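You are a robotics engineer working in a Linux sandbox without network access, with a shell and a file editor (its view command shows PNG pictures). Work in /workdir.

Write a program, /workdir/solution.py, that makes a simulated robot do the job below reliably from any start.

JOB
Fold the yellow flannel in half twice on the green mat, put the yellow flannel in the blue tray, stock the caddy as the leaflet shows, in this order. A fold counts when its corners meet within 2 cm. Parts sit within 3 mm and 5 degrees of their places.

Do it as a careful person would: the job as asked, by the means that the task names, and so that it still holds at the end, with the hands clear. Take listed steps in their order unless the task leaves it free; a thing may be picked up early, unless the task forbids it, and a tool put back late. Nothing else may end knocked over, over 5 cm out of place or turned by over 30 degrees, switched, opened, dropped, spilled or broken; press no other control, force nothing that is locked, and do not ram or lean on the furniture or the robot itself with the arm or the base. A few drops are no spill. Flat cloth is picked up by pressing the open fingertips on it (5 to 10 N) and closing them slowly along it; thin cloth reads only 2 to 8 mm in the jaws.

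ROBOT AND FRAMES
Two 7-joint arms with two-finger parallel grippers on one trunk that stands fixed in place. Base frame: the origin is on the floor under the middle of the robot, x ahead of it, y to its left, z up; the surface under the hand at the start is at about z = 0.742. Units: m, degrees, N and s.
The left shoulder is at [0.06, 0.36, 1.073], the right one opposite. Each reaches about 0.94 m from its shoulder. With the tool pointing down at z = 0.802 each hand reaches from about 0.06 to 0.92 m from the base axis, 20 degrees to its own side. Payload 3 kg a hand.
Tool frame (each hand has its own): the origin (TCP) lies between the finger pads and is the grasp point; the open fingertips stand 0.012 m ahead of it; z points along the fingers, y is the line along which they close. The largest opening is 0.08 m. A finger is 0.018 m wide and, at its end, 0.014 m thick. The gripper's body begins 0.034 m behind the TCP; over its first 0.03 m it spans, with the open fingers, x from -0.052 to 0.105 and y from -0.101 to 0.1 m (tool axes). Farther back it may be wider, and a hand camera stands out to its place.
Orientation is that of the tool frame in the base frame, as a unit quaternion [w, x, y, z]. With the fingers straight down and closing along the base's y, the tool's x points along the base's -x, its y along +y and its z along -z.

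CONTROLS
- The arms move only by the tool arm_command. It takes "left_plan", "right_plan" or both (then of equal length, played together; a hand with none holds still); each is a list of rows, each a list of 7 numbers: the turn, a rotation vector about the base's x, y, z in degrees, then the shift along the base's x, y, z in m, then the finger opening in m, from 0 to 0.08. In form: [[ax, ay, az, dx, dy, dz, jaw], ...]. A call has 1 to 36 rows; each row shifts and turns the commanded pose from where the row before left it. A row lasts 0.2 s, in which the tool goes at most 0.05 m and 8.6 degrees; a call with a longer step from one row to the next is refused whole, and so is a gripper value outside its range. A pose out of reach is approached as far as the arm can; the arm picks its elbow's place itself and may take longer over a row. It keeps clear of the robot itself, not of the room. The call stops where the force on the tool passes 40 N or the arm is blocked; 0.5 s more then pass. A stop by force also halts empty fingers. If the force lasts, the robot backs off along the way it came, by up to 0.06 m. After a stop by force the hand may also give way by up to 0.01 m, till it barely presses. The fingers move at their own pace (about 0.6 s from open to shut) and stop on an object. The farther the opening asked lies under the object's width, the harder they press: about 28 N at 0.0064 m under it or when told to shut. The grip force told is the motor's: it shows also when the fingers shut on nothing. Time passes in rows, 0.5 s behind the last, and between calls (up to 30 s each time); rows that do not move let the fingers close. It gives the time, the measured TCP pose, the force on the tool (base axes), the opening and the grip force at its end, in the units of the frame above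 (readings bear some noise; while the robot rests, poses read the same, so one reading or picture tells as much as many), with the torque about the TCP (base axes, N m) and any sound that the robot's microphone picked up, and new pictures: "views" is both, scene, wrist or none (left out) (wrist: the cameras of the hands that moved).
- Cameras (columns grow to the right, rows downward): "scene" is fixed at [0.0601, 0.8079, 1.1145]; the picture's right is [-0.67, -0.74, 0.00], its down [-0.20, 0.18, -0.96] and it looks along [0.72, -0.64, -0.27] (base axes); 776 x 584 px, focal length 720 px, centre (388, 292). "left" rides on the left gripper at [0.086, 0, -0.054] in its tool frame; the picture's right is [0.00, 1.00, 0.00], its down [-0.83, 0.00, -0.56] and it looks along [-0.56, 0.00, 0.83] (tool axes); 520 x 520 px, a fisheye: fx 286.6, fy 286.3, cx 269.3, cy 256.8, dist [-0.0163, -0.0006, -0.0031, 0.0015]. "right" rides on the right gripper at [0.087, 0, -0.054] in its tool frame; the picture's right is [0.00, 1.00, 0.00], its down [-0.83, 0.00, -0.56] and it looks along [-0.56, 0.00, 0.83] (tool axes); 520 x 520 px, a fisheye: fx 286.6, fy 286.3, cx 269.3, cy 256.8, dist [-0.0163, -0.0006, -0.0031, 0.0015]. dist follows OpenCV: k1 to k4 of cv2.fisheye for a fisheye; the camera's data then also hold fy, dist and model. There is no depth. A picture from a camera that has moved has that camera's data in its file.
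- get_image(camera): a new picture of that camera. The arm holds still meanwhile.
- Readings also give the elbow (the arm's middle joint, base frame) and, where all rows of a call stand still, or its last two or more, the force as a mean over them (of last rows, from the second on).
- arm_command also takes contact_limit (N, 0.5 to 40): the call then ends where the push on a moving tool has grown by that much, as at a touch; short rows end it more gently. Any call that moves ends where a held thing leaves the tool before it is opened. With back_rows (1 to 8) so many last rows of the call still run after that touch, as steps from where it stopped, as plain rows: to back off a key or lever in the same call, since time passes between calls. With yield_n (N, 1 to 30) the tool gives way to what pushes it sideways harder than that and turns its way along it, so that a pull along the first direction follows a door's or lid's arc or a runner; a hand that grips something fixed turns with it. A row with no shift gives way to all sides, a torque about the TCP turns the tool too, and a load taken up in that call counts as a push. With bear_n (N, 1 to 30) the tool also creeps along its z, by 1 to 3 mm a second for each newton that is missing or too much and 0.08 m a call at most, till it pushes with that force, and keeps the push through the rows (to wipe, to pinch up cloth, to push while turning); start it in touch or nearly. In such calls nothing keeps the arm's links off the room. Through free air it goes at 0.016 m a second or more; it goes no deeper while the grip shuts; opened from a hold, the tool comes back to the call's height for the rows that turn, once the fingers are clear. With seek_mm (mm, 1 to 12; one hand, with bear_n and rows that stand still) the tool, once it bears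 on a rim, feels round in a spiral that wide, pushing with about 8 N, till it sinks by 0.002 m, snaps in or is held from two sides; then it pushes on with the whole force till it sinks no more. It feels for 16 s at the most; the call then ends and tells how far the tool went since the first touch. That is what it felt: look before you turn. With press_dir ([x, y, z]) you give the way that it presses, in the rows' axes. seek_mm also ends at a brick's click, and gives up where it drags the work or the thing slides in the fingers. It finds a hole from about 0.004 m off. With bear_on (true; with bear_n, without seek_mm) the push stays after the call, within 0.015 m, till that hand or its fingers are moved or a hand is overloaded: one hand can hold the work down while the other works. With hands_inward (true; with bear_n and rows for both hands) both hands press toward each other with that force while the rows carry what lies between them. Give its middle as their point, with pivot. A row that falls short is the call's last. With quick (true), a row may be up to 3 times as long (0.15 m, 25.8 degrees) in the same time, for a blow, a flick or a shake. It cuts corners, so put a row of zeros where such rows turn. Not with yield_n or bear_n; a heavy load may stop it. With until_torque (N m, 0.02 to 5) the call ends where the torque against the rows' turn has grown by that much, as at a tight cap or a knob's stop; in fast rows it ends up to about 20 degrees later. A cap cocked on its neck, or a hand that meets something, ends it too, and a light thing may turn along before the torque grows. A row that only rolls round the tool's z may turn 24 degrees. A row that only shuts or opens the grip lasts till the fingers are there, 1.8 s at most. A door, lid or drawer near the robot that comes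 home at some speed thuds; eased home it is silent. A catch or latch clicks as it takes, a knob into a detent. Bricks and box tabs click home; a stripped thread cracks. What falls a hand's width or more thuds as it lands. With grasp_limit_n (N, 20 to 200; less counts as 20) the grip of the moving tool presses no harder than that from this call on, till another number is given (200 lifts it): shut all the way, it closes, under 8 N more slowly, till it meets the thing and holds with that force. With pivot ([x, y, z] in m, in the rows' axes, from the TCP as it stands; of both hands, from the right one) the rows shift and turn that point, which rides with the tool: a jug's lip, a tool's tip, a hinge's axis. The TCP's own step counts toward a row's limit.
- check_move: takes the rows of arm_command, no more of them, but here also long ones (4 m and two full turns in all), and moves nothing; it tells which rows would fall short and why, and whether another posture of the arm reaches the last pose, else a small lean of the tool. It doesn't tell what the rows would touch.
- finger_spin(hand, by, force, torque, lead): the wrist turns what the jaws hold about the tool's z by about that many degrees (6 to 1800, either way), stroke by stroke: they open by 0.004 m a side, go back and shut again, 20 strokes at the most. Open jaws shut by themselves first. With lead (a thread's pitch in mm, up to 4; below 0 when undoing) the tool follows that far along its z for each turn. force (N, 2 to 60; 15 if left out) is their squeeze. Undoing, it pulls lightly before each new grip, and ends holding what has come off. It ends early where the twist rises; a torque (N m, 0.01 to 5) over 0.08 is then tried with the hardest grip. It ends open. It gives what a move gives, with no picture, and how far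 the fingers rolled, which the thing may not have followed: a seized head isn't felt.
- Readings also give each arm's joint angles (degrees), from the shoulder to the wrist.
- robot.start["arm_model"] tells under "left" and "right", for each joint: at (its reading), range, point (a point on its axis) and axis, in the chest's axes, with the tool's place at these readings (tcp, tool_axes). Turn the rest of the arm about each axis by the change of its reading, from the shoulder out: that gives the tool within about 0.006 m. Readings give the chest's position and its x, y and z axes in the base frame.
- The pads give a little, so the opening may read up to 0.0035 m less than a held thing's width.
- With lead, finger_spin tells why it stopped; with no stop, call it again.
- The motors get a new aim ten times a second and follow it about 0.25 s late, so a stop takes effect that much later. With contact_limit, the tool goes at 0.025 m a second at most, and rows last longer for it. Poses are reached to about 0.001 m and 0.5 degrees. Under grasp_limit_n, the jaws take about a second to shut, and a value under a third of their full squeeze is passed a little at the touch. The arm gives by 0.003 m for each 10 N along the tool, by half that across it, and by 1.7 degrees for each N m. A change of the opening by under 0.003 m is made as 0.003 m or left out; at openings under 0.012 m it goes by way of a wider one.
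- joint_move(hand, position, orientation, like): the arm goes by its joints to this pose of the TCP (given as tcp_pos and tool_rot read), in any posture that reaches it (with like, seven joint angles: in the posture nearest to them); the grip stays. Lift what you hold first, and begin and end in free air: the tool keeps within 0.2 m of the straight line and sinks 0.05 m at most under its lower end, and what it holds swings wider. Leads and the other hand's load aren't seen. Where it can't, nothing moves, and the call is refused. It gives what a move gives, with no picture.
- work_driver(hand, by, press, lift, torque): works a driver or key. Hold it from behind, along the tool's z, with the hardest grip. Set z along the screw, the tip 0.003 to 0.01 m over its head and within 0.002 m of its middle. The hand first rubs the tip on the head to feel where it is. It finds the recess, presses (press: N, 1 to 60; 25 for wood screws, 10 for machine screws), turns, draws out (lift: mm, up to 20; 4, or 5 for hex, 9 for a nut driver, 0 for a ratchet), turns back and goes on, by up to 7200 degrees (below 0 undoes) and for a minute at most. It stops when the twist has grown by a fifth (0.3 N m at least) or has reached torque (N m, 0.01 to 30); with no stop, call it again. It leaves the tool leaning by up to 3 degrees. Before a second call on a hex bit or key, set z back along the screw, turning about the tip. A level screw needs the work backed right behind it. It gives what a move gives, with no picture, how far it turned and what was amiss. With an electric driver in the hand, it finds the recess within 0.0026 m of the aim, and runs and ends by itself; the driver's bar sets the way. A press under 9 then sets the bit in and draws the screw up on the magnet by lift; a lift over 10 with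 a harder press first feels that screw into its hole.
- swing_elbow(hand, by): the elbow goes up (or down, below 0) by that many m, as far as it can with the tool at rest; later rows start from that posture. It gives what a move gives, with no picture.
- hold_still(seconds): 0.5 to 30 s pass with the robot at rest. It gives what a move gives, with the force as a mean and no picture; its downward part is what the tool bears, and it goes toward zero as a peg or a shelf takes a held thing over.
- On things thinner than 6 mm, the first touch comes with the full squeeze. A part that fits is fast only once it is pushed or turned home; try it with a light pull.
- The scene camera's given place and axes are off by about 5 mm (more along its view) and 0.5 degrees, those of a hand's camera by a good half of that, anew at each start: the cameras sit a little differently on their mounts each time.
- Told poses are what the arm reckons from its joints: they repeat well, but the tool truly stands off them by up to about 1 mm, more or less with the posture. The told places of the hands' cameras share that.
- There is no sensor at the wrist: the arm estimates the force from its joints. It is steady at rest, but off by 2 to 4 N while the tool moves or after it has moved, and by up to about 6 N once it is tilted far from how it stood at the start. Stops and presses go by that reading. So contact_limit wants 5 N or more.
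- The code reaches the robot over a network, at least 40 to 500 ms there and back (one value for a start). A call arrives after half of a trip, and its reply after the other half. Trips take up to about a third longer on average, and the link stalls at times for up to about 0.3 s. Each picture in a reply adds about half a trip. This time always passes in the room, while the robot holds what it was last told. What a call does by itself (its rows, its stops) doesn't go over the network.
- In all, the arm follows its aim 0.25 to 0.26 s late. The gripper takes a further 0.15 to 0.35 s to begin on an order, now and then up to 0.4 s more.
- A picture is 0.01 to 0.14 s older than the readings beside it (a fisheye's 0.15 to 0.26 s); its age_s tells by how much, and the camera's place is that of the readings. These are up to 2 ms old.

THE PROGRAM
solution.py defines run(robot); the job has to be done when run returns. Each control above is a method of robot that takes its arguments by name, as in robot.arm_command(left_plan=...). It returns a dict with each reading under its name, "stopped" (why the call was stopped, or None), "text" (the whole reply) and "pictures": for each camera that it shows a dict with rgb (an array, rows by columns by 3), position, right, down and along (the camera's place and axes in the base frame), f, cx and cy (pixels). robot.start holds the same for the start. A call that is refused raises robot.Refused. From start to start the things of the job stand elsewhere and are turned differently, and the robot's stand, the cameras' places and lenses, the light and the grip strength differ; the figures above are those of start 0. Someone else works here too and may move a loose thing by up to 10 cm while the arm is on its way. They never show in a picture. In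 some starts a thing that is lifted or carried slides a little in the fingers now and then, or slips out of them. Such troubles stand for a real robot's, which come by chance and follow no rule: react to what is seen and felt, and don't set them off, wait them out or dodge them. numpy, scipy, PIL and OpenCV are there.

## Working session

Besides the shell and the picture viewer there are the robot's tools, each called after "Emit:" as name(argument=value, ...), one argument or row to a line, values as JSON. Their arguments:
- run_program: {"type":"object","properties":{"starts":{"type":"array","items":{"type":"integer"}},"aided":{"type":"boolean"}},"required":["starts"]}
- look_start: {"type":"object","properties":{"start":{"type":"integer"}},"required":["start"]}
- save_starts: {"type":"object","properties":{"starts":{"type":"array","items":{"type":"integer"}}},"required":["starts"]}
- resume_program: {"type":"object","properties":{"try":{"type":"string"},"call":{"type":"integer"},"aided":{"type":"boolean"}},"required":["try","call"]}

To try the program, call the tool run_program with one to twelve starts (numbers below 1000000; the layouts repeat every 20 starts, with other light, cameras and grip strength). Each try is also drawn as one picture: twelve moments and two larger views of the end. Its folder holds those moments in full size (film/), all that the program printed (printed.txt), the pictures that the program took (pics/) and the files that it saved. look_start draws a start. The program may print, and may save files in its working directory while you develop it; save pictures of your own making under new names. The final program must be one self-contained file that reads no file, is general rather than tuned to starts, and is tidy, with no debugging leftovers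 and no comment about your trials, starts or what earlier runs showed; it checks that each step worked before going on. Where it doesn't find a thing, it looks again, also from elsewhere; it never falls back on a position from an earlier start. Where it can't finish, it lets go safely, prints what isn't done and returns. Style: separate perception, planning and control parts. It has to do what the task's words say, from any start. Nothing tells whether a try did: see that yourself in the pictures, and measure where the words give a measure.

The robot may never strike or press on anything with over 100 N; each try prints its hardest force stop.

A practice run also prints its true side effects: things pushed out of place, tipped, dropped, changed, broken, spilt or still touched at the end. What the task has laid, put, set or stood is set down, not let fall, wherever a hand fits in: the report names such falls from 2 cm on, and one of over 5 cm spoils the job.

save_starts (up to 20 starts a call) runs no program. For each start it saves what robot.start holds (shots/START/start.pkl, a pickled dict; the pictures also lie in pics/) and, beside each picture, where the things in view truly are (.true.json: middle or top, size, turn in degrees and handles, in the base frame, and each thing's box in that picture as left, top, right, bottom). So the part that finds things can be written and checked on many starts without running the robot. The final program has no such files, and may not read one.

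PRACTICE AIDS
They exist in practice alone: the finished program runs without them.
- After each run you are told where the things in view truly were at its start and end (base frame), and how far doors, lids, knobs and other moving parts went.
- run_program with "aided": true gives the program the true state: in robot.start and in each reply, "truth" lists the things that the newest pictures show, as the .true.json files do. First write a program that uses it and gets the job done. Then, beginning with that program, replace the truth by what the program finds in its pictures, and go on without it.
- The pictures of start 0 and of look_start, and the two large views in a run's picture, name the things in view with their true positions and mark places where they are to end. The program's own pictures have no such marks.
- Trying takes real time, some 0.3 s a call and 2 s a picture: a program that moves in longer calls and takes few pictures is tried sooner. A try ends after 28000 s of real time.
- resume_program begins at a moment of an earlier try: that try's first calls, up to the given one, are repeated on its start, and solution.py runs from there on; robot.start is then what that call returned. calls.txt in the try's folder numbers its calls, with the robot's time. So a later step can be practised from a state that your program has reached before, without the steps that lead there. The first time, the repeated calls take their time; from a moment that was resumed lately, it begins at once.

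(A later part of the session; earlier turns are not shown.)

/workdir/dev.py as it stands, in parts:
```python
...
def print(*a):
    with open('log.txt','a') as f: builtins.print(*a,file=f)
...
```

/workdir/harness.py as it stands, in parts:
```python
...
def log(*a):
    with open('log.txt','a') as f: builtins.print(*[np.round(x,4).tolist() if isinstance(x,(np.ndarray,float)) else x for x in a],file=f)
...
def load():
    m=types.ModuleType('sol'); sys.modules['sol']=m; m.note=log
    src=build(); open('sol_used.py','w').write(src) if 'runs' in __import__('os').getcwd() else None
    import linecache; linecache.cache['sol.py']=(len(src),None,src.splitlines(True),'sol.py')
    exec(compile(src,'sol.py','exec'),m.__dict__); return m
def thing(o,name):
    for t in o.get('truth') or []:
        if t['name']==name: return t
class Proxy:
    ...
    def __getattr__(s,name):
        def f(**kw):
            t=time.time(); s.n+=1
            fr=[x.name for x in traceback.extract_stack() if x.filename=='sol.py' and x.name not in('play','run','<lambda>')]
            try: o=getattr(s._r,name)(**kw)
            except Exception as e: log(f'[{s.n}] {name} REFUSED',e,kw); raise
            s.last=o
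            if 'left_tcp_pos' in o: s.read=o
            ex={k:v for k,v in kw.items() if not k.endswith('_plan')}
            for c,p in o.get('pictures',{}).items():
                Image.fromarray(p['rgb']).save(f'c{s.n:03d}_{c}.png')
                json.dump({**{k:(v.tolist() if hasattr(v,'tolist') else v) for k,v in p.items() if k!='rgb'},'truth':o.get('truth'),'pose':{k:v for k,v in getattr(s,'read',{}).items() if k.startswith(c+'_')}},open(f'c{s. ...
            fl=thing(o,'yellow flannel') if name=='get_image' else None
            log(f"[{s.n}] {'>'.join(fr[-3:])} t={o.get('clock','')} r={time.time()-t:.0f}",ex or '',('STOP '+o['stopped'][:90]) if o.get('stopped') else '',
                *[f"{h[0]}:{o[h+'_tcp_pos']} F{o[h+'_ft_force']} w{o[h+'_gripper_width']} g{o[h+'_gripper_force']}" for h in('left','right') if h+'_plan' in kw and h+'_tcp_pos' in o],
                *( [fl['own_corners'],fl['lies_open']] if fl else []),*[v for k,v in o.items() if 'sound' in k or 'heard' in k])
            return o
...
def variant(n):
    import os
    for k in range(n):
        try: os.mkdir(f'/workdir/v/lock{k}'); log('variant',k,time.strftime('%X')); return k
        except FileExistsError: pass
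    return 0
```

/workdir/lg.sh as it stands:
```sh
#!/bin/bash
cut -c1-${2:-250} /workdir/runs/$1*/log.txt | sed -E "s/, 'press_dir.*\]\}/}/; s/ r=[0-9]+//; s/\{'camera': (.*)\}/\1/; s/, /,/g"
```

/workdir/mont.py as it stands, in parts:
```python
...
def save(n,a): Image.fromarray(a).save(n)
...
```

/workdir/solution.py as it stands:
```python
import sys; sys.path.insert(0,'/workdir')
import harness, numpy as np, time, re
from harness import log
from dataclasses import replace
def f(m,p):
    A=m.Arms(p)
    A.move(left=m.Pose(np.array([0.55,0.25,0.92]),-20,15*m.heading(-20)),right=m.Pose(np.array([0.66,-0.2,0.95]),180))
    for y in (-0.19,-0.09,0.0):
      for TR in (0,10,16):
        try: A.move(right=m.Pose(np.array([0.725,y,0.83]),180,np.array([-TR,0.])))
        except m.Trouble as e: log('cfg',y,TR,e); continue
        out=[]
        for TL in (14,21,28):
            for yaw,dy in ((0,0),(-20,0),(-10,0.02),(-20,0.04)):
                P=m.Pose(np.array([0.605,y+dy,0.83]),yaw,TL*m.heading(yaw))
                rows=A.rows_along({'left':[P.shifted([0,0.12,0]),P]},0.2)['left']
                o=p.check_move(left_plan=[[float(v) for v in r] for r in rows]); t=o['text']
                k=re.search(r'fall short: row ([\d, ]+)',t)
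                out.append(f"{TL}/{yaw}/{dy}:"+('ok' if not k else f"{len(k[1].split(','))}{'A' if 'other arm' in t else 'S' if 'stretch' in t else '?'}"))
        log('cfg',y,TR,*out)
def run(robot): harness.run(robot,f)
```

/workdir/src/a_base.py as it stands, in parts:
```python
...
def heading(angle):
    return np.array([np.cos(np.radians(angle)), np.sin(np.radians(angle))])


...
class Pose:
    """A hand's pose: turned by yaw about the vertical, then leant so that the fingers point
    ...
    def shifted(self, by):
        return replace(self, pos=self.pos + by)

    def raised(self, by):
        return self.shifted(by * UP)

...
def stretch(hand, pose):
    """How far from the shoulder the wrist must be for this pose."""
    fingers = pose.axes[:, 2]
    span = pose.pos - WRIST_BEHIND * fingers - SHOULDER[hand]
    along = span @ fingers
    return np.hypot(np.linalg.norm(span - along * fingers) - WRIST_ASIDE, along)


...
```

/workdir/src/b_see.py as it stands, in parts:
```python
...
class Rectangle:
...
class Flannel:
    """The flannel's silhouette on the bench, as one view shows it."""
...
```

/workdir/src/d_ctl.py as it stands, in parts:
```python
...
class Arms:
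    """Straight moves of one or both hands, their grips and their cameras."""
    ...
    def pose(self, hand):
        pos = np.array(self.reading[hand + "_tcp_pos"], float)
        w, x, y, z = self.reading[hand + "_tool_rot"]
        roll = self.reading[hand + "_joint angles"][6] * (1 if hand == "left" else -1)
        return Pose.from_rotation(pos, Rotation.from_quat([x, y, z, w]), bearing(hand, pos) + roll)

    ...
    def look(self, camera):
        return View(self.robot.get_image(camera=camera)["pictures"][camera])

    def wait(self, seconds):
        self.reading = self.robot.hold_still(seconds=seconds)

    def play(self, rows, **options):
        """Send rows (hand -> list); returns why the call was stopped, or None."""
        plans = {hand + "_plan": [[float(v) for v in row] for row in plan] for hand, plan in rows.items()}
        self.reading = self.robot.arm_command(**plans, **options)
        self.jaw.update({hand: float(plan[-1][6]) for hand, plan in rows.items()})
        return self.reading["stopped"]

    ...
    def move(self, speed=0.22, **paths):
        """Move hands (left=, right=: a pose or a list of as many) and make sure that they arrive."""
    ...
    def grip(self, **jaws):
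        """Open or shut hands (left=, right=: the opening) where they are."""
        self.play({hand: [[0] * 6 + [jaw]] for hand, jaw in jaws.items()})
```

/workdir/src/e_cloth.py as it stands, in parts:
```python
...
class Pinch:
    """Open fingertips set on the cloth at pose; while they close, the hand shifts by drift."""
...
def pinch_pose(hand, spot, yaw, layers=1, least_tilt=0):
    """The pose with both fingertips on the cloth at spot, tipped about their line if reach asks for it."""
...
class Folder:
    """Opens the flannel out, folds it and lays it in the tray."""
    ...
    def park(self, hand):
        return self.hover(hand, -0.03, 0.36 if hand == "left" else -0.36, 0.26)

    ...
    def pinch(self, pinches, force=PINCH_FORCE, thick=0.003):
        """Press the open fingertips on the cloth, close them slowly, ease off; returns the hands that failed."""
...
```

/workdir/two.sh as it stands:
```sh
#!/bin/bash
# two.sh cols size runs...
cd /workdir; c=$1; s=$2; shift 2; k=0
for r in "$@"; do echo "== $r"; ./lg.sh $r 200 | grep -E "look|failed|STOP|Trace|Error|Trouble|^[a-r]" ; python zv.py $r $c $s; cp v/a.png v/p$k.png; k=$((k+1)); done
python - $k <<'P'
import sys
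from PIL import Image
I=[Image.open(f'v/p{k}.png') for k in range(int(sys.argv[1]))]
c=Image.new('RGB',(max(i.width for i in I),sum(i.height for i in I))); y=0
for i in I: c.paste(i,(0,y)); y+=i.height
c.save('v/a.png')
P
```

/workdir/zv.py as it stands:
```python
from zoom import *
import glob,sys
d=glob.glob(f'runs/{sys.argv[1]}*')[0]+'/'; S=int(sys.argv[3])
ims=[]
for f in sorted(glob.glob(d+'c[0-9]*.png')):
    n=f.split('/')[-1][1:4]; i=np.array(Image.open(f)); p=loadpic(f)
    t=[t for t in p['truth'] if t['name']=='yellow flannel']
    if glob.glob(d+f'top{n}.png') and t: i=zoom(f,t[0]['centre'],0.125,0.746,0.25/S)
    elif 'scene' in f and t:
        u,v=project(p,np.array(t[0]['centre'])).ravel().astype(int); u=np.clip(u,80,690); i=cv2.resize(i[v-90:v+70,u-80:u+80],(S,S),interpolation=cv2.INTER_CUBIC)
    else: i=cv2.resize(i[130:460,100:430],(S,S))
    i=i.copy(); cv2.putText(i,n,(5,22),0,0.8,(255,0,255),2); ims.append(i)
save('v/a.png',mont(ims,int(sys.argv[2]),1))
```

Emit:
run_program(
  starts=[16],
  aided=true,
)

```text
start 16: the program ran to its end; ended at 27 s after 118 calls; force stops 0; side effects: none; picture: runs/039_start16/film.png
truly, at the start (base frame, m): yellow flannel middle [0.71, -0.179, 0.763], its own corners [[0.667, -0.08, 0.743], [0.755, -0.17, 0.743], [0.656, -0.277, 0.743], [0.766, -0.172, 0.773]], 20% lying open; green mat top [0.758, -0.12, 0.742], turned -90.0 degrees; tray top [0.728, -0.46, 0.744], turned -90.0 degrees; polishing caddy middle [0.844, 0.282, 0.756], turned -105.0 degrees; polish bottle middle [0.718, 0.316, 0.783], turned -35.0 degrees; large felt bob middle [0.679, 0.244, 0.771], turned -51.0 degrees; small felt bob middle [0.682, 0.125, 0.773], turned 137.0 degrees; compound bar middle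 [0.593, 0.26, 0.767], turned -9.0 degrees; compound bar middle [0.585, 0.2, 0.767], turned 28.0 degrees; compound bar middle [0.796, 0.129, 0.767], turned -141.0 degrees; blue tray middle [0.728, -0.46, 0.755], turned -90.0 degrees
truly, at the end (base frame, m): yellow flannel middle [0.71, -0.179, 0.763], its own corners [[0.667, -0.08, 0.743], [0.755, -0.17, 0.743], [0.656, -0.277, 0.743], [0.766, -0.172, 0.773]], 20% lying open; green mat top [0.758, -0.12, 0.742], turned -90.0 degrees; tray top [0.728, -0.46, 0.744], turned -90.0 degrees; polishing caddy middle [0.844, 0.282, 0.756], turned -105.0 degrees; polish bottle middle [0.718, 0.316, 0.783], turned -35.0 degrees; large felt bob middle [0.679, 0.244, 0.771], turned -51.0 degrees; small felt bob middle [0.682, 0.125, 0.773], turned 137.0 degrees; compound bar middle [0.593, 0.26, 0.767], turned -9.0 degrees; compound bar middle [0.585, 0.2, 0.767], turned 28.0 degrees; compound bar middle [0.796, 0.129, 0.767], turned -141.0 degrees
```

```bash
cd /workdir; grep -E "^cfg|Trouble" runs/039*/log.txt | cut -c1-330
```

```text
cfg -0.19 0 14/0/0:3A 14/-20/0:3A 14/-10/0.02:3A 14/-20/0.04:2A 21/0/0:3A 21/-20/0:2A 21/-10/0.02:2A 21/-20/0.04:1A 28/0/0:ok 28/-20/0:1A 28/-10/0.02:ok 28/-20/0.04:ok
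cfg -0.19 10 14/0/0:2A 14/-20/0:2A 14/-10/0.02:2A 14/-20/0.04:1A 21/0/0:ok 21/-20/0:ok 21/-10/0.02:ok 21/-20/0.04:ok 28/0/0:ok 28/-20/0:ok 28/-10/0.02:ok 28/-20/0.04:ok
cfg -0.19 16 14/0/0:2A 14/-20/0:1A 14/-10/0.02:1A 14/-20/0.04:ok 21/0/0:ok 21/-20/0:ok 21/-10/0.02:ok 21/-20/0.04:ok 28/0/0:ok 28/-20/0:ok 28/-10/0.02:ok 28/-20/0.04:ok
cfg -0.09 0 14/0/0:3A 14/-20/0:3A 14/-10/0.02:2A 14/-20/0.04:2A 21/0/0:3A 21/-20/0:2A 21/-10/0.02:2A 21/-20/0.04:1A 28/0/0:1A 28/-20/0:1A 28/-10/0.02:1A 28/-20/0.04:ok
cfg -0.09 10 14/0/0:2A 14/-20/0:2A 14/-10/0.02:1A 14/-20/0.04:1A 21/0/0:1A 21/-20/0:ok 21/-10/0.02:ok 21/-20/0.04:ok 28/0/0:ok 28/-20/0:ok 28/-10/0.02:ok 28/-20/0.04:ok
cfg -0.09 16 14/0/0:2A 14/-20/0:1A 14/-10/0.02:1A 14/-20/0.04:ok 21/0/0:ok 21/-20/0:ok 21/-10/0.02:ok 21/-20/0.04:ok 28/0/0:ok 28/-20/0:ok 28/-10/0.02:ok 28/-20/0.04:ok
cfg 0.0 0 14/0/0:3A 14/-20/0:2A 14/-10/0.02:2A 14/-20/0.04:1A 21/0/0:2A 21/-20/0:2A 21/-10/0.02:2A 21/-20/0.04:1A 28/0/0:1A 28/-20/0:1A 28/-10/0.02:ok 28/-20/0.04:ok
cfg 0.0 10 14/0/0:2A 14/-20/0:2A 14/-10/0.02:1A 14/-20/0.04:1A 21/0/0:1A 21/-20/0:ok 21/-10/0.02:ok 21/-20/0.04:ok 28/0/0:ok 28/-20/0:ok 28/-10/0.02:ok 28/-20/0.04:ok
cfg 0.0 16 14/0/0:2A 14/-20/0:1A 14/-10/0.02:1A 14/-20/0.04:ok 21/0/0:1A 21/-20/0:ok 21/-10/0.02:ok 21/-20/0.04:ok 28/0/0:ok 28/-20/0:ok 28/-10/0.02:ok 28/-20/0.04:ok
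```

```bash
cd /workdir; rm -rf v/lock*; cp runs/035_start16/solution.py solution.py; python - <<'E'
s=open('solution.py').read()
s=s.replace("T=14","T={'left':27,'right':10}").replace("yaw,1,T)","yaw,1,T[h])")
s=s.replace("d=m.heading(a)\n","d=m.heading(a); k=-a/90; TL=27-12*k; TR=10+5*k\n").replace("a,T*d)","a,TL*d)").replace("a,-T*d)","a,-TR*d)")
open('solution.py','w').write(s)
E
```

```text
(no output)
```

Emit:
resume_program(
  try="030_start16",
  call=112,
  aided=true,
)

```text
start 16: the program ran to its end; ended at 271 s after 24 calls; force stops 0; side effects: none; picture: runs/040_start16/film.png
truly, at the start (base frame, m): yellow flannel middle [0.71, -0.179, 0.763], its own corners [[0.667, -0.08, 0.743], [0.755, -0.17, 0.743], [0.656, -0.277, 0.743], [0.766, -0.172, 0.773]], 20% lying open; green mat top [0.758, -0.12, 0.742], turned -90.0 degrees; tray top [0.728, -0.46, 0.744], turned -90.0 degrees; polishing caddy middle [0.844, 0.282, 0.756], turned -105.0 degrees; polish bottle middle [0.718, 0.316, 0.783], turned -35.0 degrees; large felt bob middle [0.679, 0.244, 0.771], turned -51.0 degrees; small felt bob middle [0.682, 0.125, 0.773], turned 137.0 degrees; compound bar middle [0.593, 0.26, 0.767], turned -9.0 degrees; compound bar middle [0.585, 0.2, 0.767], turned 28.0 degrees; compound bar middle [0.796, 0.129, 0.767], turned -141.0 degrees; blue tray middle [0.728, -0.46, 0.755], turned -90.0 degrees
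truly, at the end (base frame, m): yellow flannel middle [0.685, -0.09, 0.752], its own corners [[0.581, -0.084, 0.752], [0.567, -0.097, 0.743], [0.623, -0.014, 0.743], [0.61, -0.031, 0.753]], 28% lying open; green mat top [0.758, -0.12, 0.742], turned -90.0 degrees; tray top [0.728, -0.46, 0.744], turned -90.0 degrees; polishing caddy middle [0.844, 0.282, 0.756], turned -105.0 degrees; polish bottle middle [0.718, 0.316, 0.783], turned -35.0 degrees; large felt bob middle [0.679, 0.244, 0.771], turned -51.0 degrees; small felt bob middle [0.682, 0.125, 0.773], turned 137.0 degrees; compound bar middle [0.593, 0.26, 0.767], turned -9.0 degrees; compound bar middle [0.585, 0.2, 0.767], turned 28.0 degrees; compound bar middle [0.796, 0.129, 0.767], turned -141.0 degrees; blue tray middle [0.728, -0.46, 0.755], turned -90.0 degrees
```

```bash
cd /workdir; ./two.sh 4 330 040
```

```text
== 040
[1] look t= 'right'  [[0.587,0.017,0.744],[0.614,-0.01,0.759],[0.621,-0.002,0.766],[0.59,0.014,0.743]] 0.24
crease 0.606 -0.138
crease 0.724 -0.1238
joints [38.3,39.3,6.5,95.0,-45.1,36.1,77.7] [-4.1,51.0,33.2,76.9,-20.5,67.8,-150.5]
failed []
[11] look t= 'scene'  [[0.588,0.022,0.743],[0.61,-0.001,0.759],[0.614,0.01,0.763],[0.59,0.014,0.743]] 0.22
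[14] look t= 'scene'  [[0.488,-0.076,0.75],[0.521,-0.085,0.762],[0.534,-0.01,0.796],[0.486,-0.023,0.782]] 0.09
[16] look t= 'scene'  [[0.503,-0.086,0.676],[0.53,-0.099,0.705],[0.538,-0.018,0.707],[0.506,-0.029,0.701]] 0.16
[18] look t= 'scene'  [[0.579,-0.084,0.751],[0.565,-0.096,0.743],[0.621,-0.012,0.743],[0.608,-0.03,0.753]] 0.26
[23] look t= 'right'  [[0.581,-0.084,0.752],[0.567,-0.097,0.743],[0.623,-0.014,0.743],[0.61,-0.031,0.753]] 0.28
[24] look t= 'scene'  [[0.581,-0.084,0.752],[0.567,-0.097,0.743],[0.623,-0.014,0.743],[0.61,-0.031,0.753]] 0.28
```

View /workdir/v/a.png

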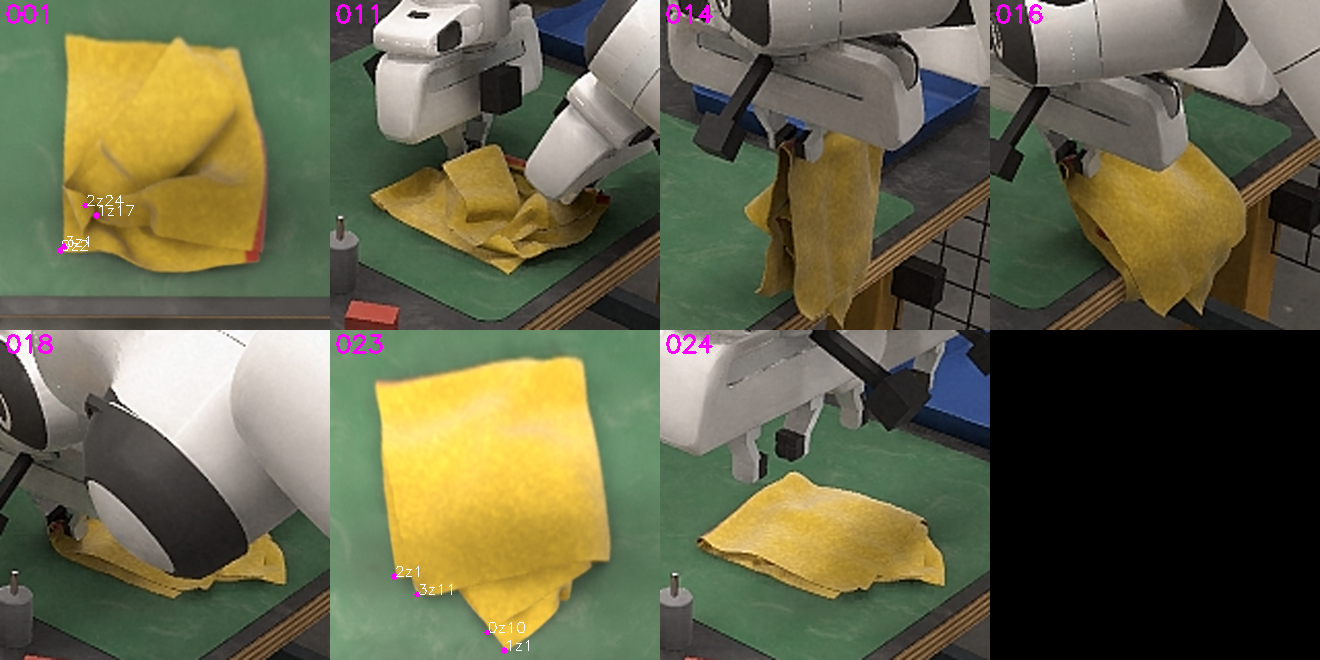

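```bash
cd /workdir; rm -rf v/lock*; cat > solution.py <<'E'
import sys; sys.path.insert(0,'/workdir')
import harness, numpy as np, time
from harness import log
from dataclasses import replace
def f(m,p):
    V=harness.variant(3)
    A=m.Arms(p); mat=m.Rectangle(np.array([0.758,-0.12]),np.array([0.41,0.42]),0); F=m.Folder(A,mat)
    def survey(x,y):
        A.jaw['right']=0.08
        A.move(right=[A.pose('right').raised(0.08),m.Pose(np.array([x-0.05,y,0.742+0.17]))])
        return m.Flannel(A.look('right'),np.array([x,y]))
    y=-0.141; x0=0.59; x1=0.743
    PP=lambda h,x,t,j,l=2:m.Pinch(m.pinch_pose(h,np.array([x,y]),0 if h=='left' else 180,l,t),j)
    R=PP('right',x0+0.07,16,0.042)
    A.move(right=[A.pose('right'),R.pose.raised(0.12)])
    log('failed',F.pinch({'right':R}))
    L=PP('left',x0+0.007,27,0.046,1)
    A.move(speed=0.08,right=R.pose.shifted([0.02,0,0.02]))
    A.jaw['left']=0.046
    A.move(left=[L.pose.shifted([-0.03,0.25,0.12]),L.pose.shifted([-0.02,0,0.06])]); A.look('left')
    P=A.pose
    log('failed',F.pinch({'left':L})); A.look('left')
    A.move(speed=0.08,right=R.pose.shifted([0.002,0,0.012])); A.grip(right=0.05)
    M=PP('right',x1-0.008,10,0.05)
    A.move(right=[A.pose('right').shifted([0.02,0,0.03])])
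    log('failed',F.pinch({'right':M},thick=0.008)); A.look('left'); A.look('scene')
    span=np.linalg.norm(A.pose('left').pos-A.pose('right').pos)+0.002; c=(A.pose('left').pos+A.pose('right').pos)/2
    def B(x,y,h,a):
        d=m.heading(a); k=-a/90; TL=27-12*k; TR=10+5*k
        return {'left':m.Pose(m.at(np.array([x,y])-d*span/2,0.742+h),a,TL*d),'right':m.Pose(m.at(np.array([x,y])+d*span/2,0.742+h),180+a,-TR*d)}
    def go(*st,speed=0.13):
        b=[B(*x) for x in st]; A.move(speed=speed,**{h:[x[h] for x in b] for h in m.HANDS})
    y0=-0.08
    go((c[0],c[1],0.08,0)); A.look('left')
    go((c[0],c[1],0.19,0),(0.62,y0,0.19,-45),(0.52,y0,0.19,-90)); A.wait(0.6); A.look('scene')
    go((0.52,y0,0.11,-90),(0.6,y0,0.08,-90)); A.look('scene')
    go((0.70,y0,0.04,-90),(0.75,y0,0.025,-90)); A.look('left')
    A.play({h:[[0,0,0,0.004,0,0.0,w] for w in (0.014,0.022,0.03)]+[[0]*6+[0.03]]*2 for h in m.HANDS})
    A.move(speed=0.08,**{h:A.pose(h).shifted([0.02,0,0.06]) for h in m.HANDS})
    A.move(left=[A.pose('left').shifted([-0.05,0.15,0.1]),F.park('left')])
    survey(0.68,y0); A.look('scene')
def run(robot): harness.run(robot,f)
E
```

```text
(no output)
```

Emit:
resume_program(
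  try="015_start16",
  call=94,
  aided=true,
)

```text
start 16: the program ran to its end; ended at 283 s after 40 calls; force stops 0; side effects: none; picture: runs/041_start16/film.png
truly, at the start (base frame, m): yellow flannel middle [0.71, -0.179, 0.763], its own corners [[0.667, -0.08, 0.743], [0.755, -0.17, 0.743], [0.656, -0.277, 0.743], [0.766, -0.172, 0.773]], 20% lying open; green mat top [0.758, -0.12, 0.742], turned -90.0 degrees; tray top [0.728, -0.46, 0.744], turned -90.0 degrees; polishing caddy middle [0.844, 0.282, 0.756], turned -105.0 degrees; polish bottle middle [0.718, 0.316, 0.783], turned -35.0 degrees; large felt bob middle [0.679, 0.244, 0.771], turned -51.0 degrees; small felt bob middle [0.682, 0.125, 0.773], turned 137.0 degrees; compound bar middle [0.593, 0.26, 0.767], turned -9.0 degrees; compound bar middle [0.585, 0.2, 0.767], turned 28.0 degrees; compound bar middle [0.796, 0.129, 0.767], turned -141.0 degrees; blue tray middle [0.728, -0.46, 0.755], turned -90.0 degrees
truly, at the end (base frame, m): yellow flannel middle [0.693, -0.078, 0.748], its own corners [[0.639, -0.004, 0.743], [0.643, 0.013, 0.743], [0.615, 0.014, 0.743], [0.607, -0.043, 0.753]], 29% lying open; green mat top [0.758, -0.12, 0.742], turned -90.0 degrees; tray top [0.728, -0.46, 0.744], turned -90.0 degrees; polishing caddy middle [0.844, 0.282, 0.756], turned -105.0 degrees; polish bottle middle [0.718, 0.316, 0.783], turned -35.0 degrees; large felt bob middle [0.679, 0.244, 0.771], turned -51.0 degrees; small felt bob middle [0.682, 0.125, 0.773], turned 137.0 degrees; compound bar middle [0.593, 0.26, 0.767], turned -9.0 degrees; compound bar middle [0.585, 0.2, 0.767], turned 28.0 degrees; compound bar middle [0.796, 0.129, 0.767], turned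 -141.0 degrees; blue tray middle [0.728, -0.46, 0.755], turned -90.0 degrees
```

```bash
cd /workdir; ./two.sh 5 300 041
```

```text
== 041
failed []
[8] look t= 'left'  [[0.579,-0.015,0.743],[0.587,-0.266,0.743],[0.591,-0.302,0.743],[0.59,0.013,0.743]] 0.49
failed []
[14] look t= 'left'  [[0.571,-0.03,0.743],[0.576,-0.248,0.743],[0.574,-0.28,0.743],[0.587,0.007,0.743]] 0.47
[20] pinch t=245.6 {'bear_n': 9.0} STOP stopped in row 4 (right hand): the held thing left the tool; the commanded pose is now the r:[0.7324,-0.1405,0.7578] F[-0.
failed []
[24] look t= 'left'  [[0.578,-0.027,0.743],[0.579,-0.248,0.743],[0.58,-0.28,0.743],[0.595,0.007,0.743]] 0.45
[25] look t= 'scene'  [[0.578,-0.027,0.743],[0.579,-0.248,0.743],[0.58,-0.28,0.743],[0.595,0.007,0.743]] 0.45
[27] look t= 'left'  [[0.585,-0.05,0.743],[0.578,-0.224,0.743],[0.577,-0.255,0.743],[0.603,-0.012,0.743]] 0.38
[30] look t= 'scene'  [[0.519,-0.01,0.802],[0.518,0.004,0.816],[0.525,0.011,0.784],[0.504,-0.044,0.77]] 0.09
[32] look t= 'scene'  [[0.528,-0.014,0.724],[0.531,0.006,0.725],[0.535,0.007,0.697],[0.512,-0.052,0.695]] 0.18
[34] look t= 'left'  [[0.637,-0.005,0.743],[0.64,0.012,0.743],[0.612,0.012,0.743],[0.605,-0.045,0.753]] 0.27
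[39] look t= 'right'  [[0.639,-0.004,0.743],[0.643,0.013,0.743],[0.615,0.014,0.743],[0.607,-0.043,0.753]] 0.29
[40] look t= 'scene'  [[0.639,-0.004,0.743],[0.643,0.013,0.743],[0.615,0.014,0.743],[0.607,-0.043,0.753]] 0.29
```

View /workdir/v/a.png

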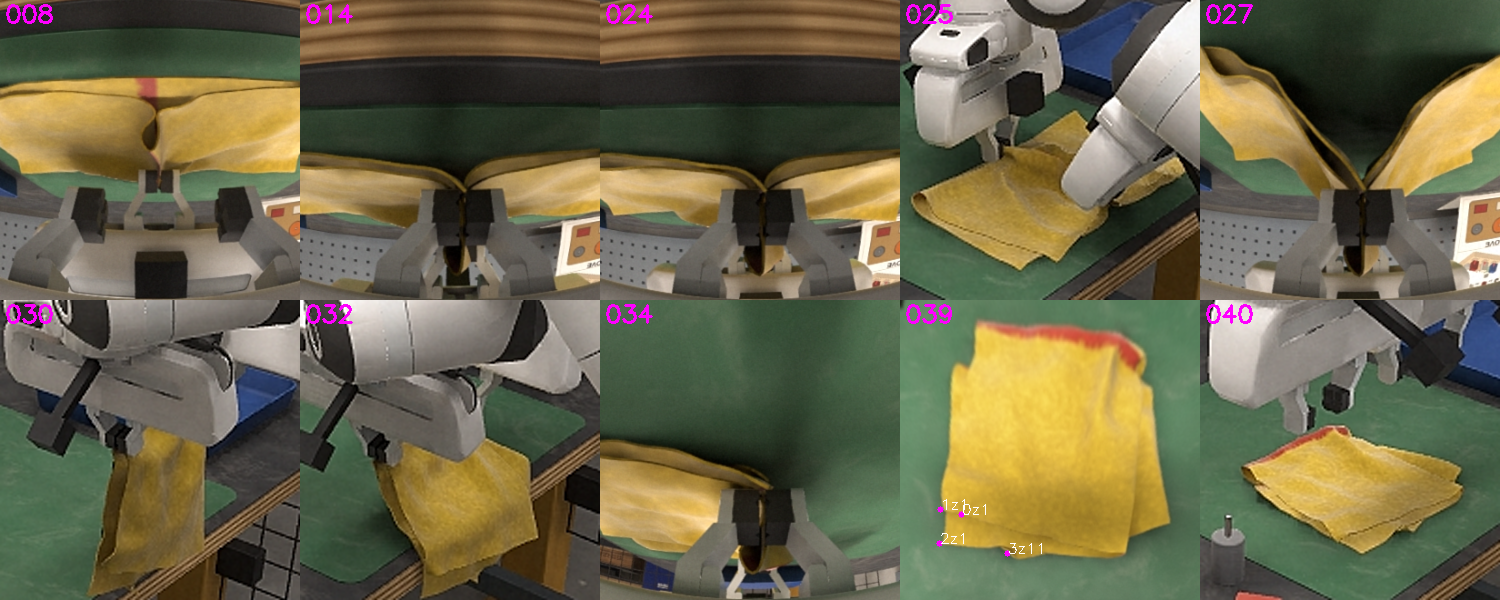

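```bash
cd /workdir; rm -rf v/lock*; cat > solution.py <<'E'
import sys; sys.path.insert(0,'/workdir')
import harness, numpy as np, time
from harness import log
from dataclasses import replace
def f(m,p):
    V=harness.variant(3); m.EASY_STRETCH=0.708
    A=m.Arms(p); mat=m.Rectangle(np.array([0.758,-0.12]),np.array([0.41,0.42]),0); F=m.Folder(A,mat)
    def survey(x,y):
        A.jaw['right']=0.08
        A.move(right=[A.pose('right').raised(0.08),m.Pose(np.array([x-0.05,y,0.742+0.17]))])
        return m.Flannel(A.look('right'),np.array([x,y]))
    def corners(): return np.array(harness.thing(p.last,'yellow flannel')['own_corners'])
    inward=np.array([0,-1.]); j=0.042; P={}
    for h,x,y,yaw,T in(('right',0.612,0.019,0,28),('left',0.730,0.013,-180,8)):
        pose=m.pinch_pose(h,np.array([x,y])+(j/2-0.004)*inward,yaw,1,T); log(h,m.stretch(h,pose))
        P[h]=m.Pinch(replace(pose,lean=pose.lean+2*inward),j,j/2*inward)
    A.move(right=[A.pose('right').raised(0.03),P['right'].pose.shifted([-0.03,-0.2,0.15])])
    A.move(left=[A.pose('left').raised(0.04),P['left'].pose.raised(0.12)])
    A.move(right=P['right'].pose.raised(0.12))
    log('failed',F.pinch(P,thick=0.006)); A.look('right'); A.look('left')
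    span=np.linalg.norm(A.pose('left').pos-A.pose('right').pos)+0.003; c=(A.pose('left').pos+A.pose('right').pos)/2
    def B(x,y,h,a):
        d=m.heading(a); k=a/90; TN=28-13*k; TF=8+7*k
        return {'right':m.Pose(m.at(np.array([x,y])-d*span/2,0.742+h),a,TN*d),'left':m.Pose(m.at(np.array([x,y])+d*span/2,0.742+h),a-180,-TF*d)}
    def go(*st,speed=0.13):
        b=[B(*x) for x in st]; A.move(speed=speed,**{h:[x[h] for x in b] for h in m.HANDS})
    y0=-0.08
    go((c[0],c[1]-0.01,0.1,0),(c[0]-0.02,y0,0.22,0),(0.62,y0-0.02,0.33,25),(0.51,y0,0.33,90),speed=0.17); A.wait(0.6); A.look('scene')
    go((0.51,y0,0.24,90),(0.58,y0,0.22,90),(0.68,y0,0.17,90),(0.755,y0,0.12,90),(0.755,y0,0.125,90)); A.look('scene'); A.look('left'); A.look('right')
    c=corners(); free=c[c[:,2]<0.76].mean(0); log('free',free)
def run(robot): harness.run(robot,f)
E
```

```text
(no output)
```

Emit:
resume_program(
  try="015_start16",
  call=94,
  aided=true,
)

```text
start 16: the program ran to its end; ended at 222 s after 12 calls; force stops 1, the hardest at 40 N; side effects: pk cloth is still touched; picture: runs/042_start16/film.png
truly, at the start (base frame, m): yellow flannel middle [0.71, -0.179, 0.763], its own corners [[0.667, -0.08, 0.743], [0.755, -0.17, 0.743], [0.656, -0.277, 0.743], [0.766, -0.172, 0.773]], 20% lying open; green mat top [0.758, -0.12, 0.742], turned -90.0 degrees; tray top [0.728, -0.46, 0.744], turned -90.0 degrees; polishing caddy middle [0.844, 0.282, 0.756], turned -105.0 degrees; polish bottle middle [0.718, 0.316, 0.783], turned -35.0 degrees; large felt bob middle [0.679, 0.244, 0.771], turned -51.0 degrees; small felt bob middle [0.682, 0.125, 0.773], turned 137.0 degrees; compound bar middle [0.593, 0.26, 0.767], turned -9.0 degrees; compound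 bar middle [0.585, 0.2, 0.767], turned 28.0 degrees; compound bar middle [0.796, 0.129, 0.767], turned -141.0 degrees; blue tray middle [0.728, -0.46, 0.755], turned -90.0 degrees
truly, at the end (base frame, m): yellow flannel middle [0.662, -0.142, 0.746], its own corners [[0.593, -0.013, 0.751], [0.585, -0.285, 0.743], [0.591, -0.302, 0.743], [0.602, -0.018, 0.75]], 45% lying open; green mat top [0.758, -0.12, 0.742], turned -90.0 degrees; polishing caddy middle [0.844, 0.282, 0.756], turned -105.0 degrees; polish bottle middle [0.718, 0.316, 0.783], turned -35.0 degrees; large felt bob middle [0.679, 0.244, 0.771], turned -51.0 degrees; small felt bob middle [0.682, 0.125, 0.773], turned 137.0 degrees; compound bar middle [0.593, 0.26, 0.767], turned -9.0 degrees; compound bar middle [0.585, 0.2, 0.767], turned 28.0 degrees; compound bar middle [0.796, 0.129, 0.767], turned -141.0 degrees; blue tray middle [0.728, -0.46, 0.755], turned -90.0 degrees
EXC Trouble('stopped in row 1 (left hand): the force on the tool passed its limit at 40 N (the readings are from after the stop); the commanded pose is now the measured one') at call 12
```

```bash
cd /workdir; ./two.sh 3 400 042; tail -5 runs/042*/calls.txt
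```

```text
== 042
right 0.5251
left 0.704
failed []
[10] look t= 'right'  [[0.593,-0.013,0.751],[0.585,-0.285,0.743],[0.591,-0.302,0.743],[0.6,-0.01,0.751]] 0.45
[11] look t= 'left'  [[0.593,-0.013,0.751],[0.585,-0.285,0.743],[0.591,-0.302,0.743],[0.6,-0.01,0.751]] 0.45
[12] move t=222.1  STOP stopped in row 1 (left hand): the force on the tool passed its limit at 40 N (the readings l:[0.7149,-0.032,0.7571] F[1.5,2.5,1.7] w0.0044 g5.4 r:[0.6111,-0.0172,0.7
Traceback (most recent call last):
sol.Trouble: stopped in row 1 (left hand): the force on the tool passed its limit at 40 N (the readings are from after the stop); the commanded pose is now the measured one
102 216.6 s arm_command
103 219.3 s arm_command
104 219.4 s get_image
105 220.0 s get_image
106 222.1 s arm_command
```

View /workdir/v/a.png

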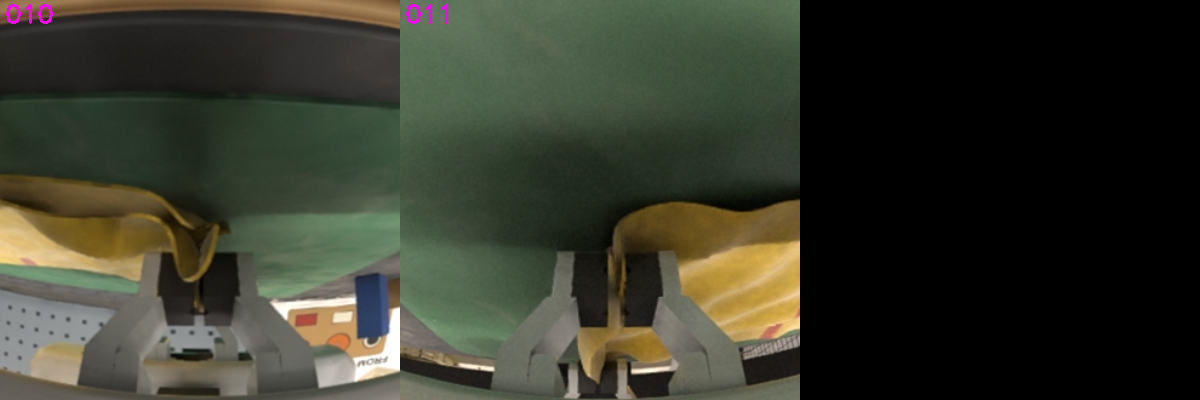

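```bash
cd /workdir; ./lg.sh 042 330 | grep -E "^\[|share" | tail -12; ls runs/042*/film; python - <<'E'
import json
for f in('c010_right','c011_left'):
    print(json.load(open(f'runs/042_start16/{f}.json'))['pose'])
E
python -c "
from PIL import Image
import glob
f=sorted(glob.glob('/workdir/runs/042_start16/film/*'))[-1]; Image.open(f).crop((300,60,776,480)).resize((952,840)).save('/workdir/v/a.png')"
```

```text
share left -0.873
[6] pinch>level t=212.4 {'bear_n': 9.0}  l:[0.7267,-0.0039,0.7558] F[-2.9,2.8,9.7] w0.0419 g0.0 r:[0.6111,0.0027,0.7591] F[0.3,-1.2,8.2] w0.0421 g0.6
share right -0.4762
share left 0.7143
[7] pinch>level t=214.1 {'bear_n': 9.0}  l:[0.7267,-0.0038,0.7559] F[-1.2,1.2,8.9] w0.0419 g0.0 r:[0.6111,0.0027,0.759] F[-0.3,-1.8,10.4] w0.0421 g0.5
share right -0.5159
share left -0.2778
[8] pinch t=216.6 {'bear_n': 9.0}  l:[0.7275,-0.0223,0.7563] F[-1.1,8.5,10.7] w0.0081 g18.1 r:[0.612,-0.015,0.7601] F[2.1,7.0,8.9] w0.0036 g9.0
[9] pinch t=219.3   l:[0.7256,-0.0248,0.7638] F[0.3,2.4,1.7] w0.0047 g7.4 r:[0.6113,-0.0175,0.7683] F[0.9,0.7,0.1] w0.0031 g6.7
[10] look t= 'right'  [[0.593,-0.013,0.751],[0.585,-0.285,0.743],[0.591,-0.302,0.743],[0.6,-0.01,0.751]] 0.45
[11] look t= 'left'  [[0.593,-0.013,0.751],[0.585,-0.285,0.743],[0.591,-0.302,0.743],[0.6,-0.01,0.751]] 0.45
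[12] move t=222.1  STOP stopped in row 1 (left hand): the force on the tool passed its limit at 40 N (the readings l:[0.7149,-0.032,0.7571] F[1.5,2.5,1.7] w0.0044 g5.4 r:[0.6111,-0.0172,0.7685] F[0.6,0.7,1.4] w0.0029 g6.4
00_194s.png
01_194s.png
02_205s.png
03_205s.png
04_205s.png
05_205s.png
06_217s.png
07_217s.png
08_217s.png
09_217s.png
10_222s.png
11_222s.png
{'right_tcp_pos': [0.6113, -0.0175, 0.7683], 'right_tool_rot': [0.24, -0.001, 0.971, -0.017], 'right_ft_force': [0.9, 0.7, 0.1], 'right_torque': [-0.06, 0.01, -0.11], 'right_gripper_width': 0.0031, 'right_gripper_force': 6.7, 'right_joint angles': [48.4, 43.4, -19.6, 112.5, -46.0, 6.0, 81.4], 'right_elbow': [0.262, -0.174, 1.249]}
{'left_tcp_pos': [0.7256, -0.0248, 0.7638], 'left_tool_rot': [0.019, 0.997, -0.002, -0.07], 'left_ft_force': [0.3, 2.4, 1.7], 'left_torque': [-0.24, 0.1, -0.39], 'left_gripper_width': 0.0047, 'left_gripper_force': 7.4, 'left_joint angles': [19.3, 74.2, 20.6, 45.9, -15.4, 68.2, -147.4], 'left_elbow': [0.3571, 0.225, 1.085]}
```

View /workdir/v/a.png

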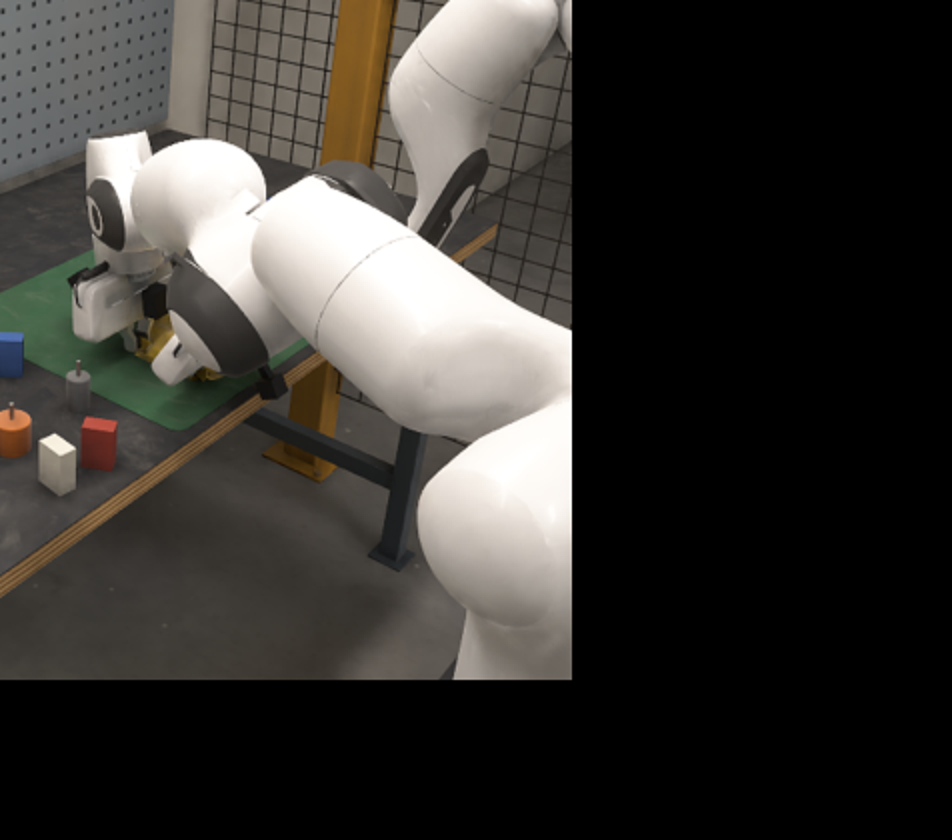

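```bash
cd /workdir; rm -rf v/lock*; python - <<'E'
s=open('solution.py').read()
a=s.index("    inward=np.array([0,-1.])"); b=s.index("    span=")
s=s[:a]+"    A.jaw.update(left=0,right=0); A.move(speed=0.03,left=A.pose('left').raised(0.012))\n"+s[b:]
s=s.replace("    go((c[0],c[1]-0.01,0.1,0),(c[0]-0.02,y0,0.22,0),(0.62,y0-0.02,0.33,25),(0.51,y0,0.33,90),speed=0.17)","    go((c[0]-0.02,c[1],0.06,15),speed=0.06)\n    go((0.64,c[1]-0.02,0.14,25),(0.63,y0,0.24,30),(0.60,y0-0.02,0.33,45),(0.51,y0,0.33,90),speed=0.17)")
open('solution.py','w').write(s)
E
```

```text
(no output)
```

Emit:
resume_program(
  try="042_start16",
  call=103,
  aided=true,
)

```text
start 16: the program ran to its end; ended at 235 s after 9 calls; force stops 0; side effects: pk cloth is still touched; picture: runs/043_start16/film.png
truly, at the start (base frame, m): yellow flannel middle [0.71, -0.179, 0.763], its own corners [[0.667, -0.08, 0.743], [0.755, -0.17, 0.743], [0.656, -0.277, 0.743], [0.766, -0.172, 0.773]], 20% lying open; green mat top [0.758, -0.12, 0.742], turned -90.0 degrees; tray top [0.728, -0.46, 0.744], turned -90.0 degrees; polishing caddy middle [0.844, 0.282, 0.756], turned -105.0 degrees; polish bottle middle [0.718, 0.316, 0.783], turned -35.0 degrees; large felt bob middle [0.679, 0.244, 0.771], turned -51.0 degrees; small felt bob middle [0.682, 0.125, 0.773], turned 137.0 degrees; compound bar middle [0.593, 0.26, 0.767], turned -9.0 degrees; compound bar middle [0.585, 0.2, 0.767], turned 28.0 degrees; compound bar middle [0.796, 0.129, 0.767], turned -141.0 degrees; blue tray middle [0.728, -0.46, 0.755], turned -90.0 degrees
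truly, at the end (base frame, m): yellow flannel middle [0.656, -0.049, 0.776], its own corners [[0.753, -0.16, 0.854], [0.526, -0.138, 0.75], [0.513, -0.005, 0.708], [0.682, -0.045, 0.762]], 43% lying open; green mat top [0.758, -0.12, 0.742], turned -90.0 degrees; tray top [0.728, -0.46, 0.744], turned -90.0 degrees; polishing caddy middle [0.844, 0.282, 0.756], turned -105.0 degrees; polish bottle middle [0.718, 0.316, 0.783], turned -35.0 degrees; large felt bob middle [0.679, 0.244, 0.771], turned -51.0 degrees; small felt bob middle [0.682, 0.125, 0.773], turned 137.0 degrees; compound bar middle [0.593, 0.26, 0.767], turned -9.0 degrees; compound bar middle [0.585, 0.2, 0.767], turned 28.0 degrees; compound bar middle [0.796, 0.129, 0.767], turned -141.0 degrees; blue tray middle [0.728, -0.46, 0.755], turned -90.0 degrees
```

```bash
cd /workdir; ./lg.sh 043 250 | head -5; ./two.sh 4 370 043; tail -5 runs/043*/calls.txt
```

```text
variant 0 01:22:45
[1] move t=221.1   l:[0.7257,-0.0249,0.774] F[0.4,1.1,0.4] w0.0044 g5.5
[2] move t=222.7   l:[0.7048,-0.0059,0.8026] F[0.6,0.9,-0.4] w0.0044 g5.7 r:[0.5916,-0.0356,0.8019] F[1.2,0.2,-0.4] w0.0029 g6.9
[3] move t=227.6   l:[0.5103,-0.0211,1.0723] F[0.0,1.2,-1.1] w0.0039 g4.5 r:[0.5096,-0.1391,1.0719] F[0.4,-1.1,0.8] w0.0029 g5.9
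[4] wait t=228.9 {'seconds': 0.6} 
== 043
[5] look t= 'scene'  [[0.507,-0.161,1.059],[0.497,-0.132,0.784],[0.484,-0.012,0.738],[0.491,-0.034,0.947]] 0.09
[7] look t= 'scene'  [[0.753,-0.16,0.854],[0.526,-0.138,0.75],[0.515,-0.005,0.707],[0.682,-0.045,0.761]] 0.43
[8] look t= 'left'  [[0.753,-0.16,0.854],[0.526,-0.138,0.75],[0.512,-0.005,0.709],[0.682,-0.045,0.761]] 0.43
[9] look t= 'right'  [[0.753,-0.16,0.854],[0.526,-0.138,0.75],[0.513,-0.005,0.709],[0.682,-0.045,0.762]] 0.43
free [0.5195,-0.0715,0.7295]
108 229.0 s get_image
109 233.4 s arm_command
110 233.5 s get_image
111 234.0 s get_image
112 234.4 s get_image
```

View /workdir/v/a.png

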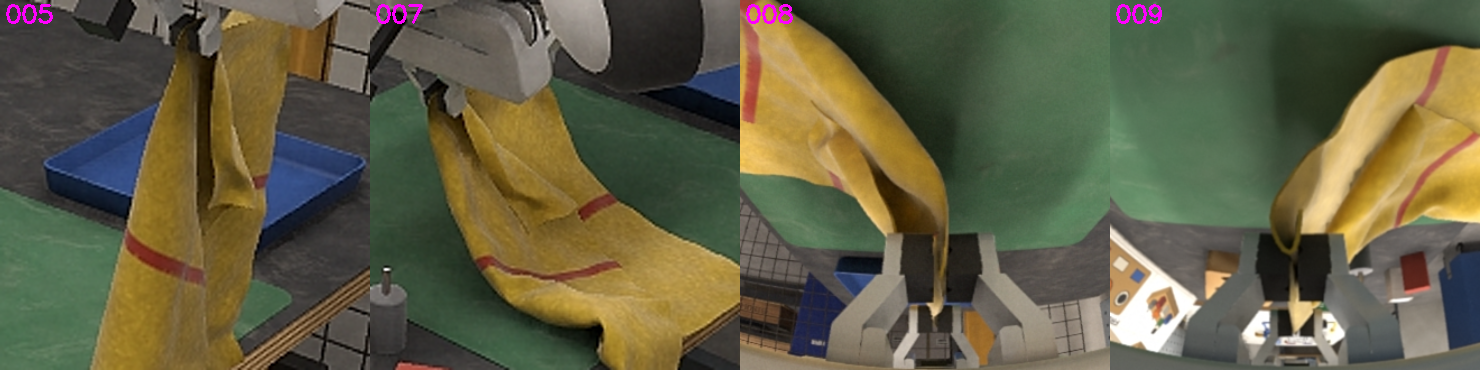

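```bash
cd /workdir; for r in 015 019 029 031 032 040 041; do echo $r $(grep -E "pinch t=" runs/$r*/log.txt | grep -v bear_n | grep -oE "w0\.[0-9]+ g[0-9.]+" | tr '\n' ' '); done; grep -l grasp_limit runs/*/solution.py runs/*/sol_used.py; python -c "
from PIL import Image
Image.open('/workdir/runs/042_start16/c010_right.png').crop((170,270,370,420)).resize((1000,750),Image.BICUBIC).save('/workdir/v/a.png')"
```

```text
015 w0.0016 g33.6 w0.0023 g34.7 w0.0021 g33.2
019 w0.0034 g9.7
029 w0.0034 g21.5
031 w0.0078 g32.3
032 w0.0031 g11.7
040 w0.0094 g31.5 w0.0034 g33.5
041 w0.0021 g16.0 w0.0026 g17.3 w0.0026 g3.7
```

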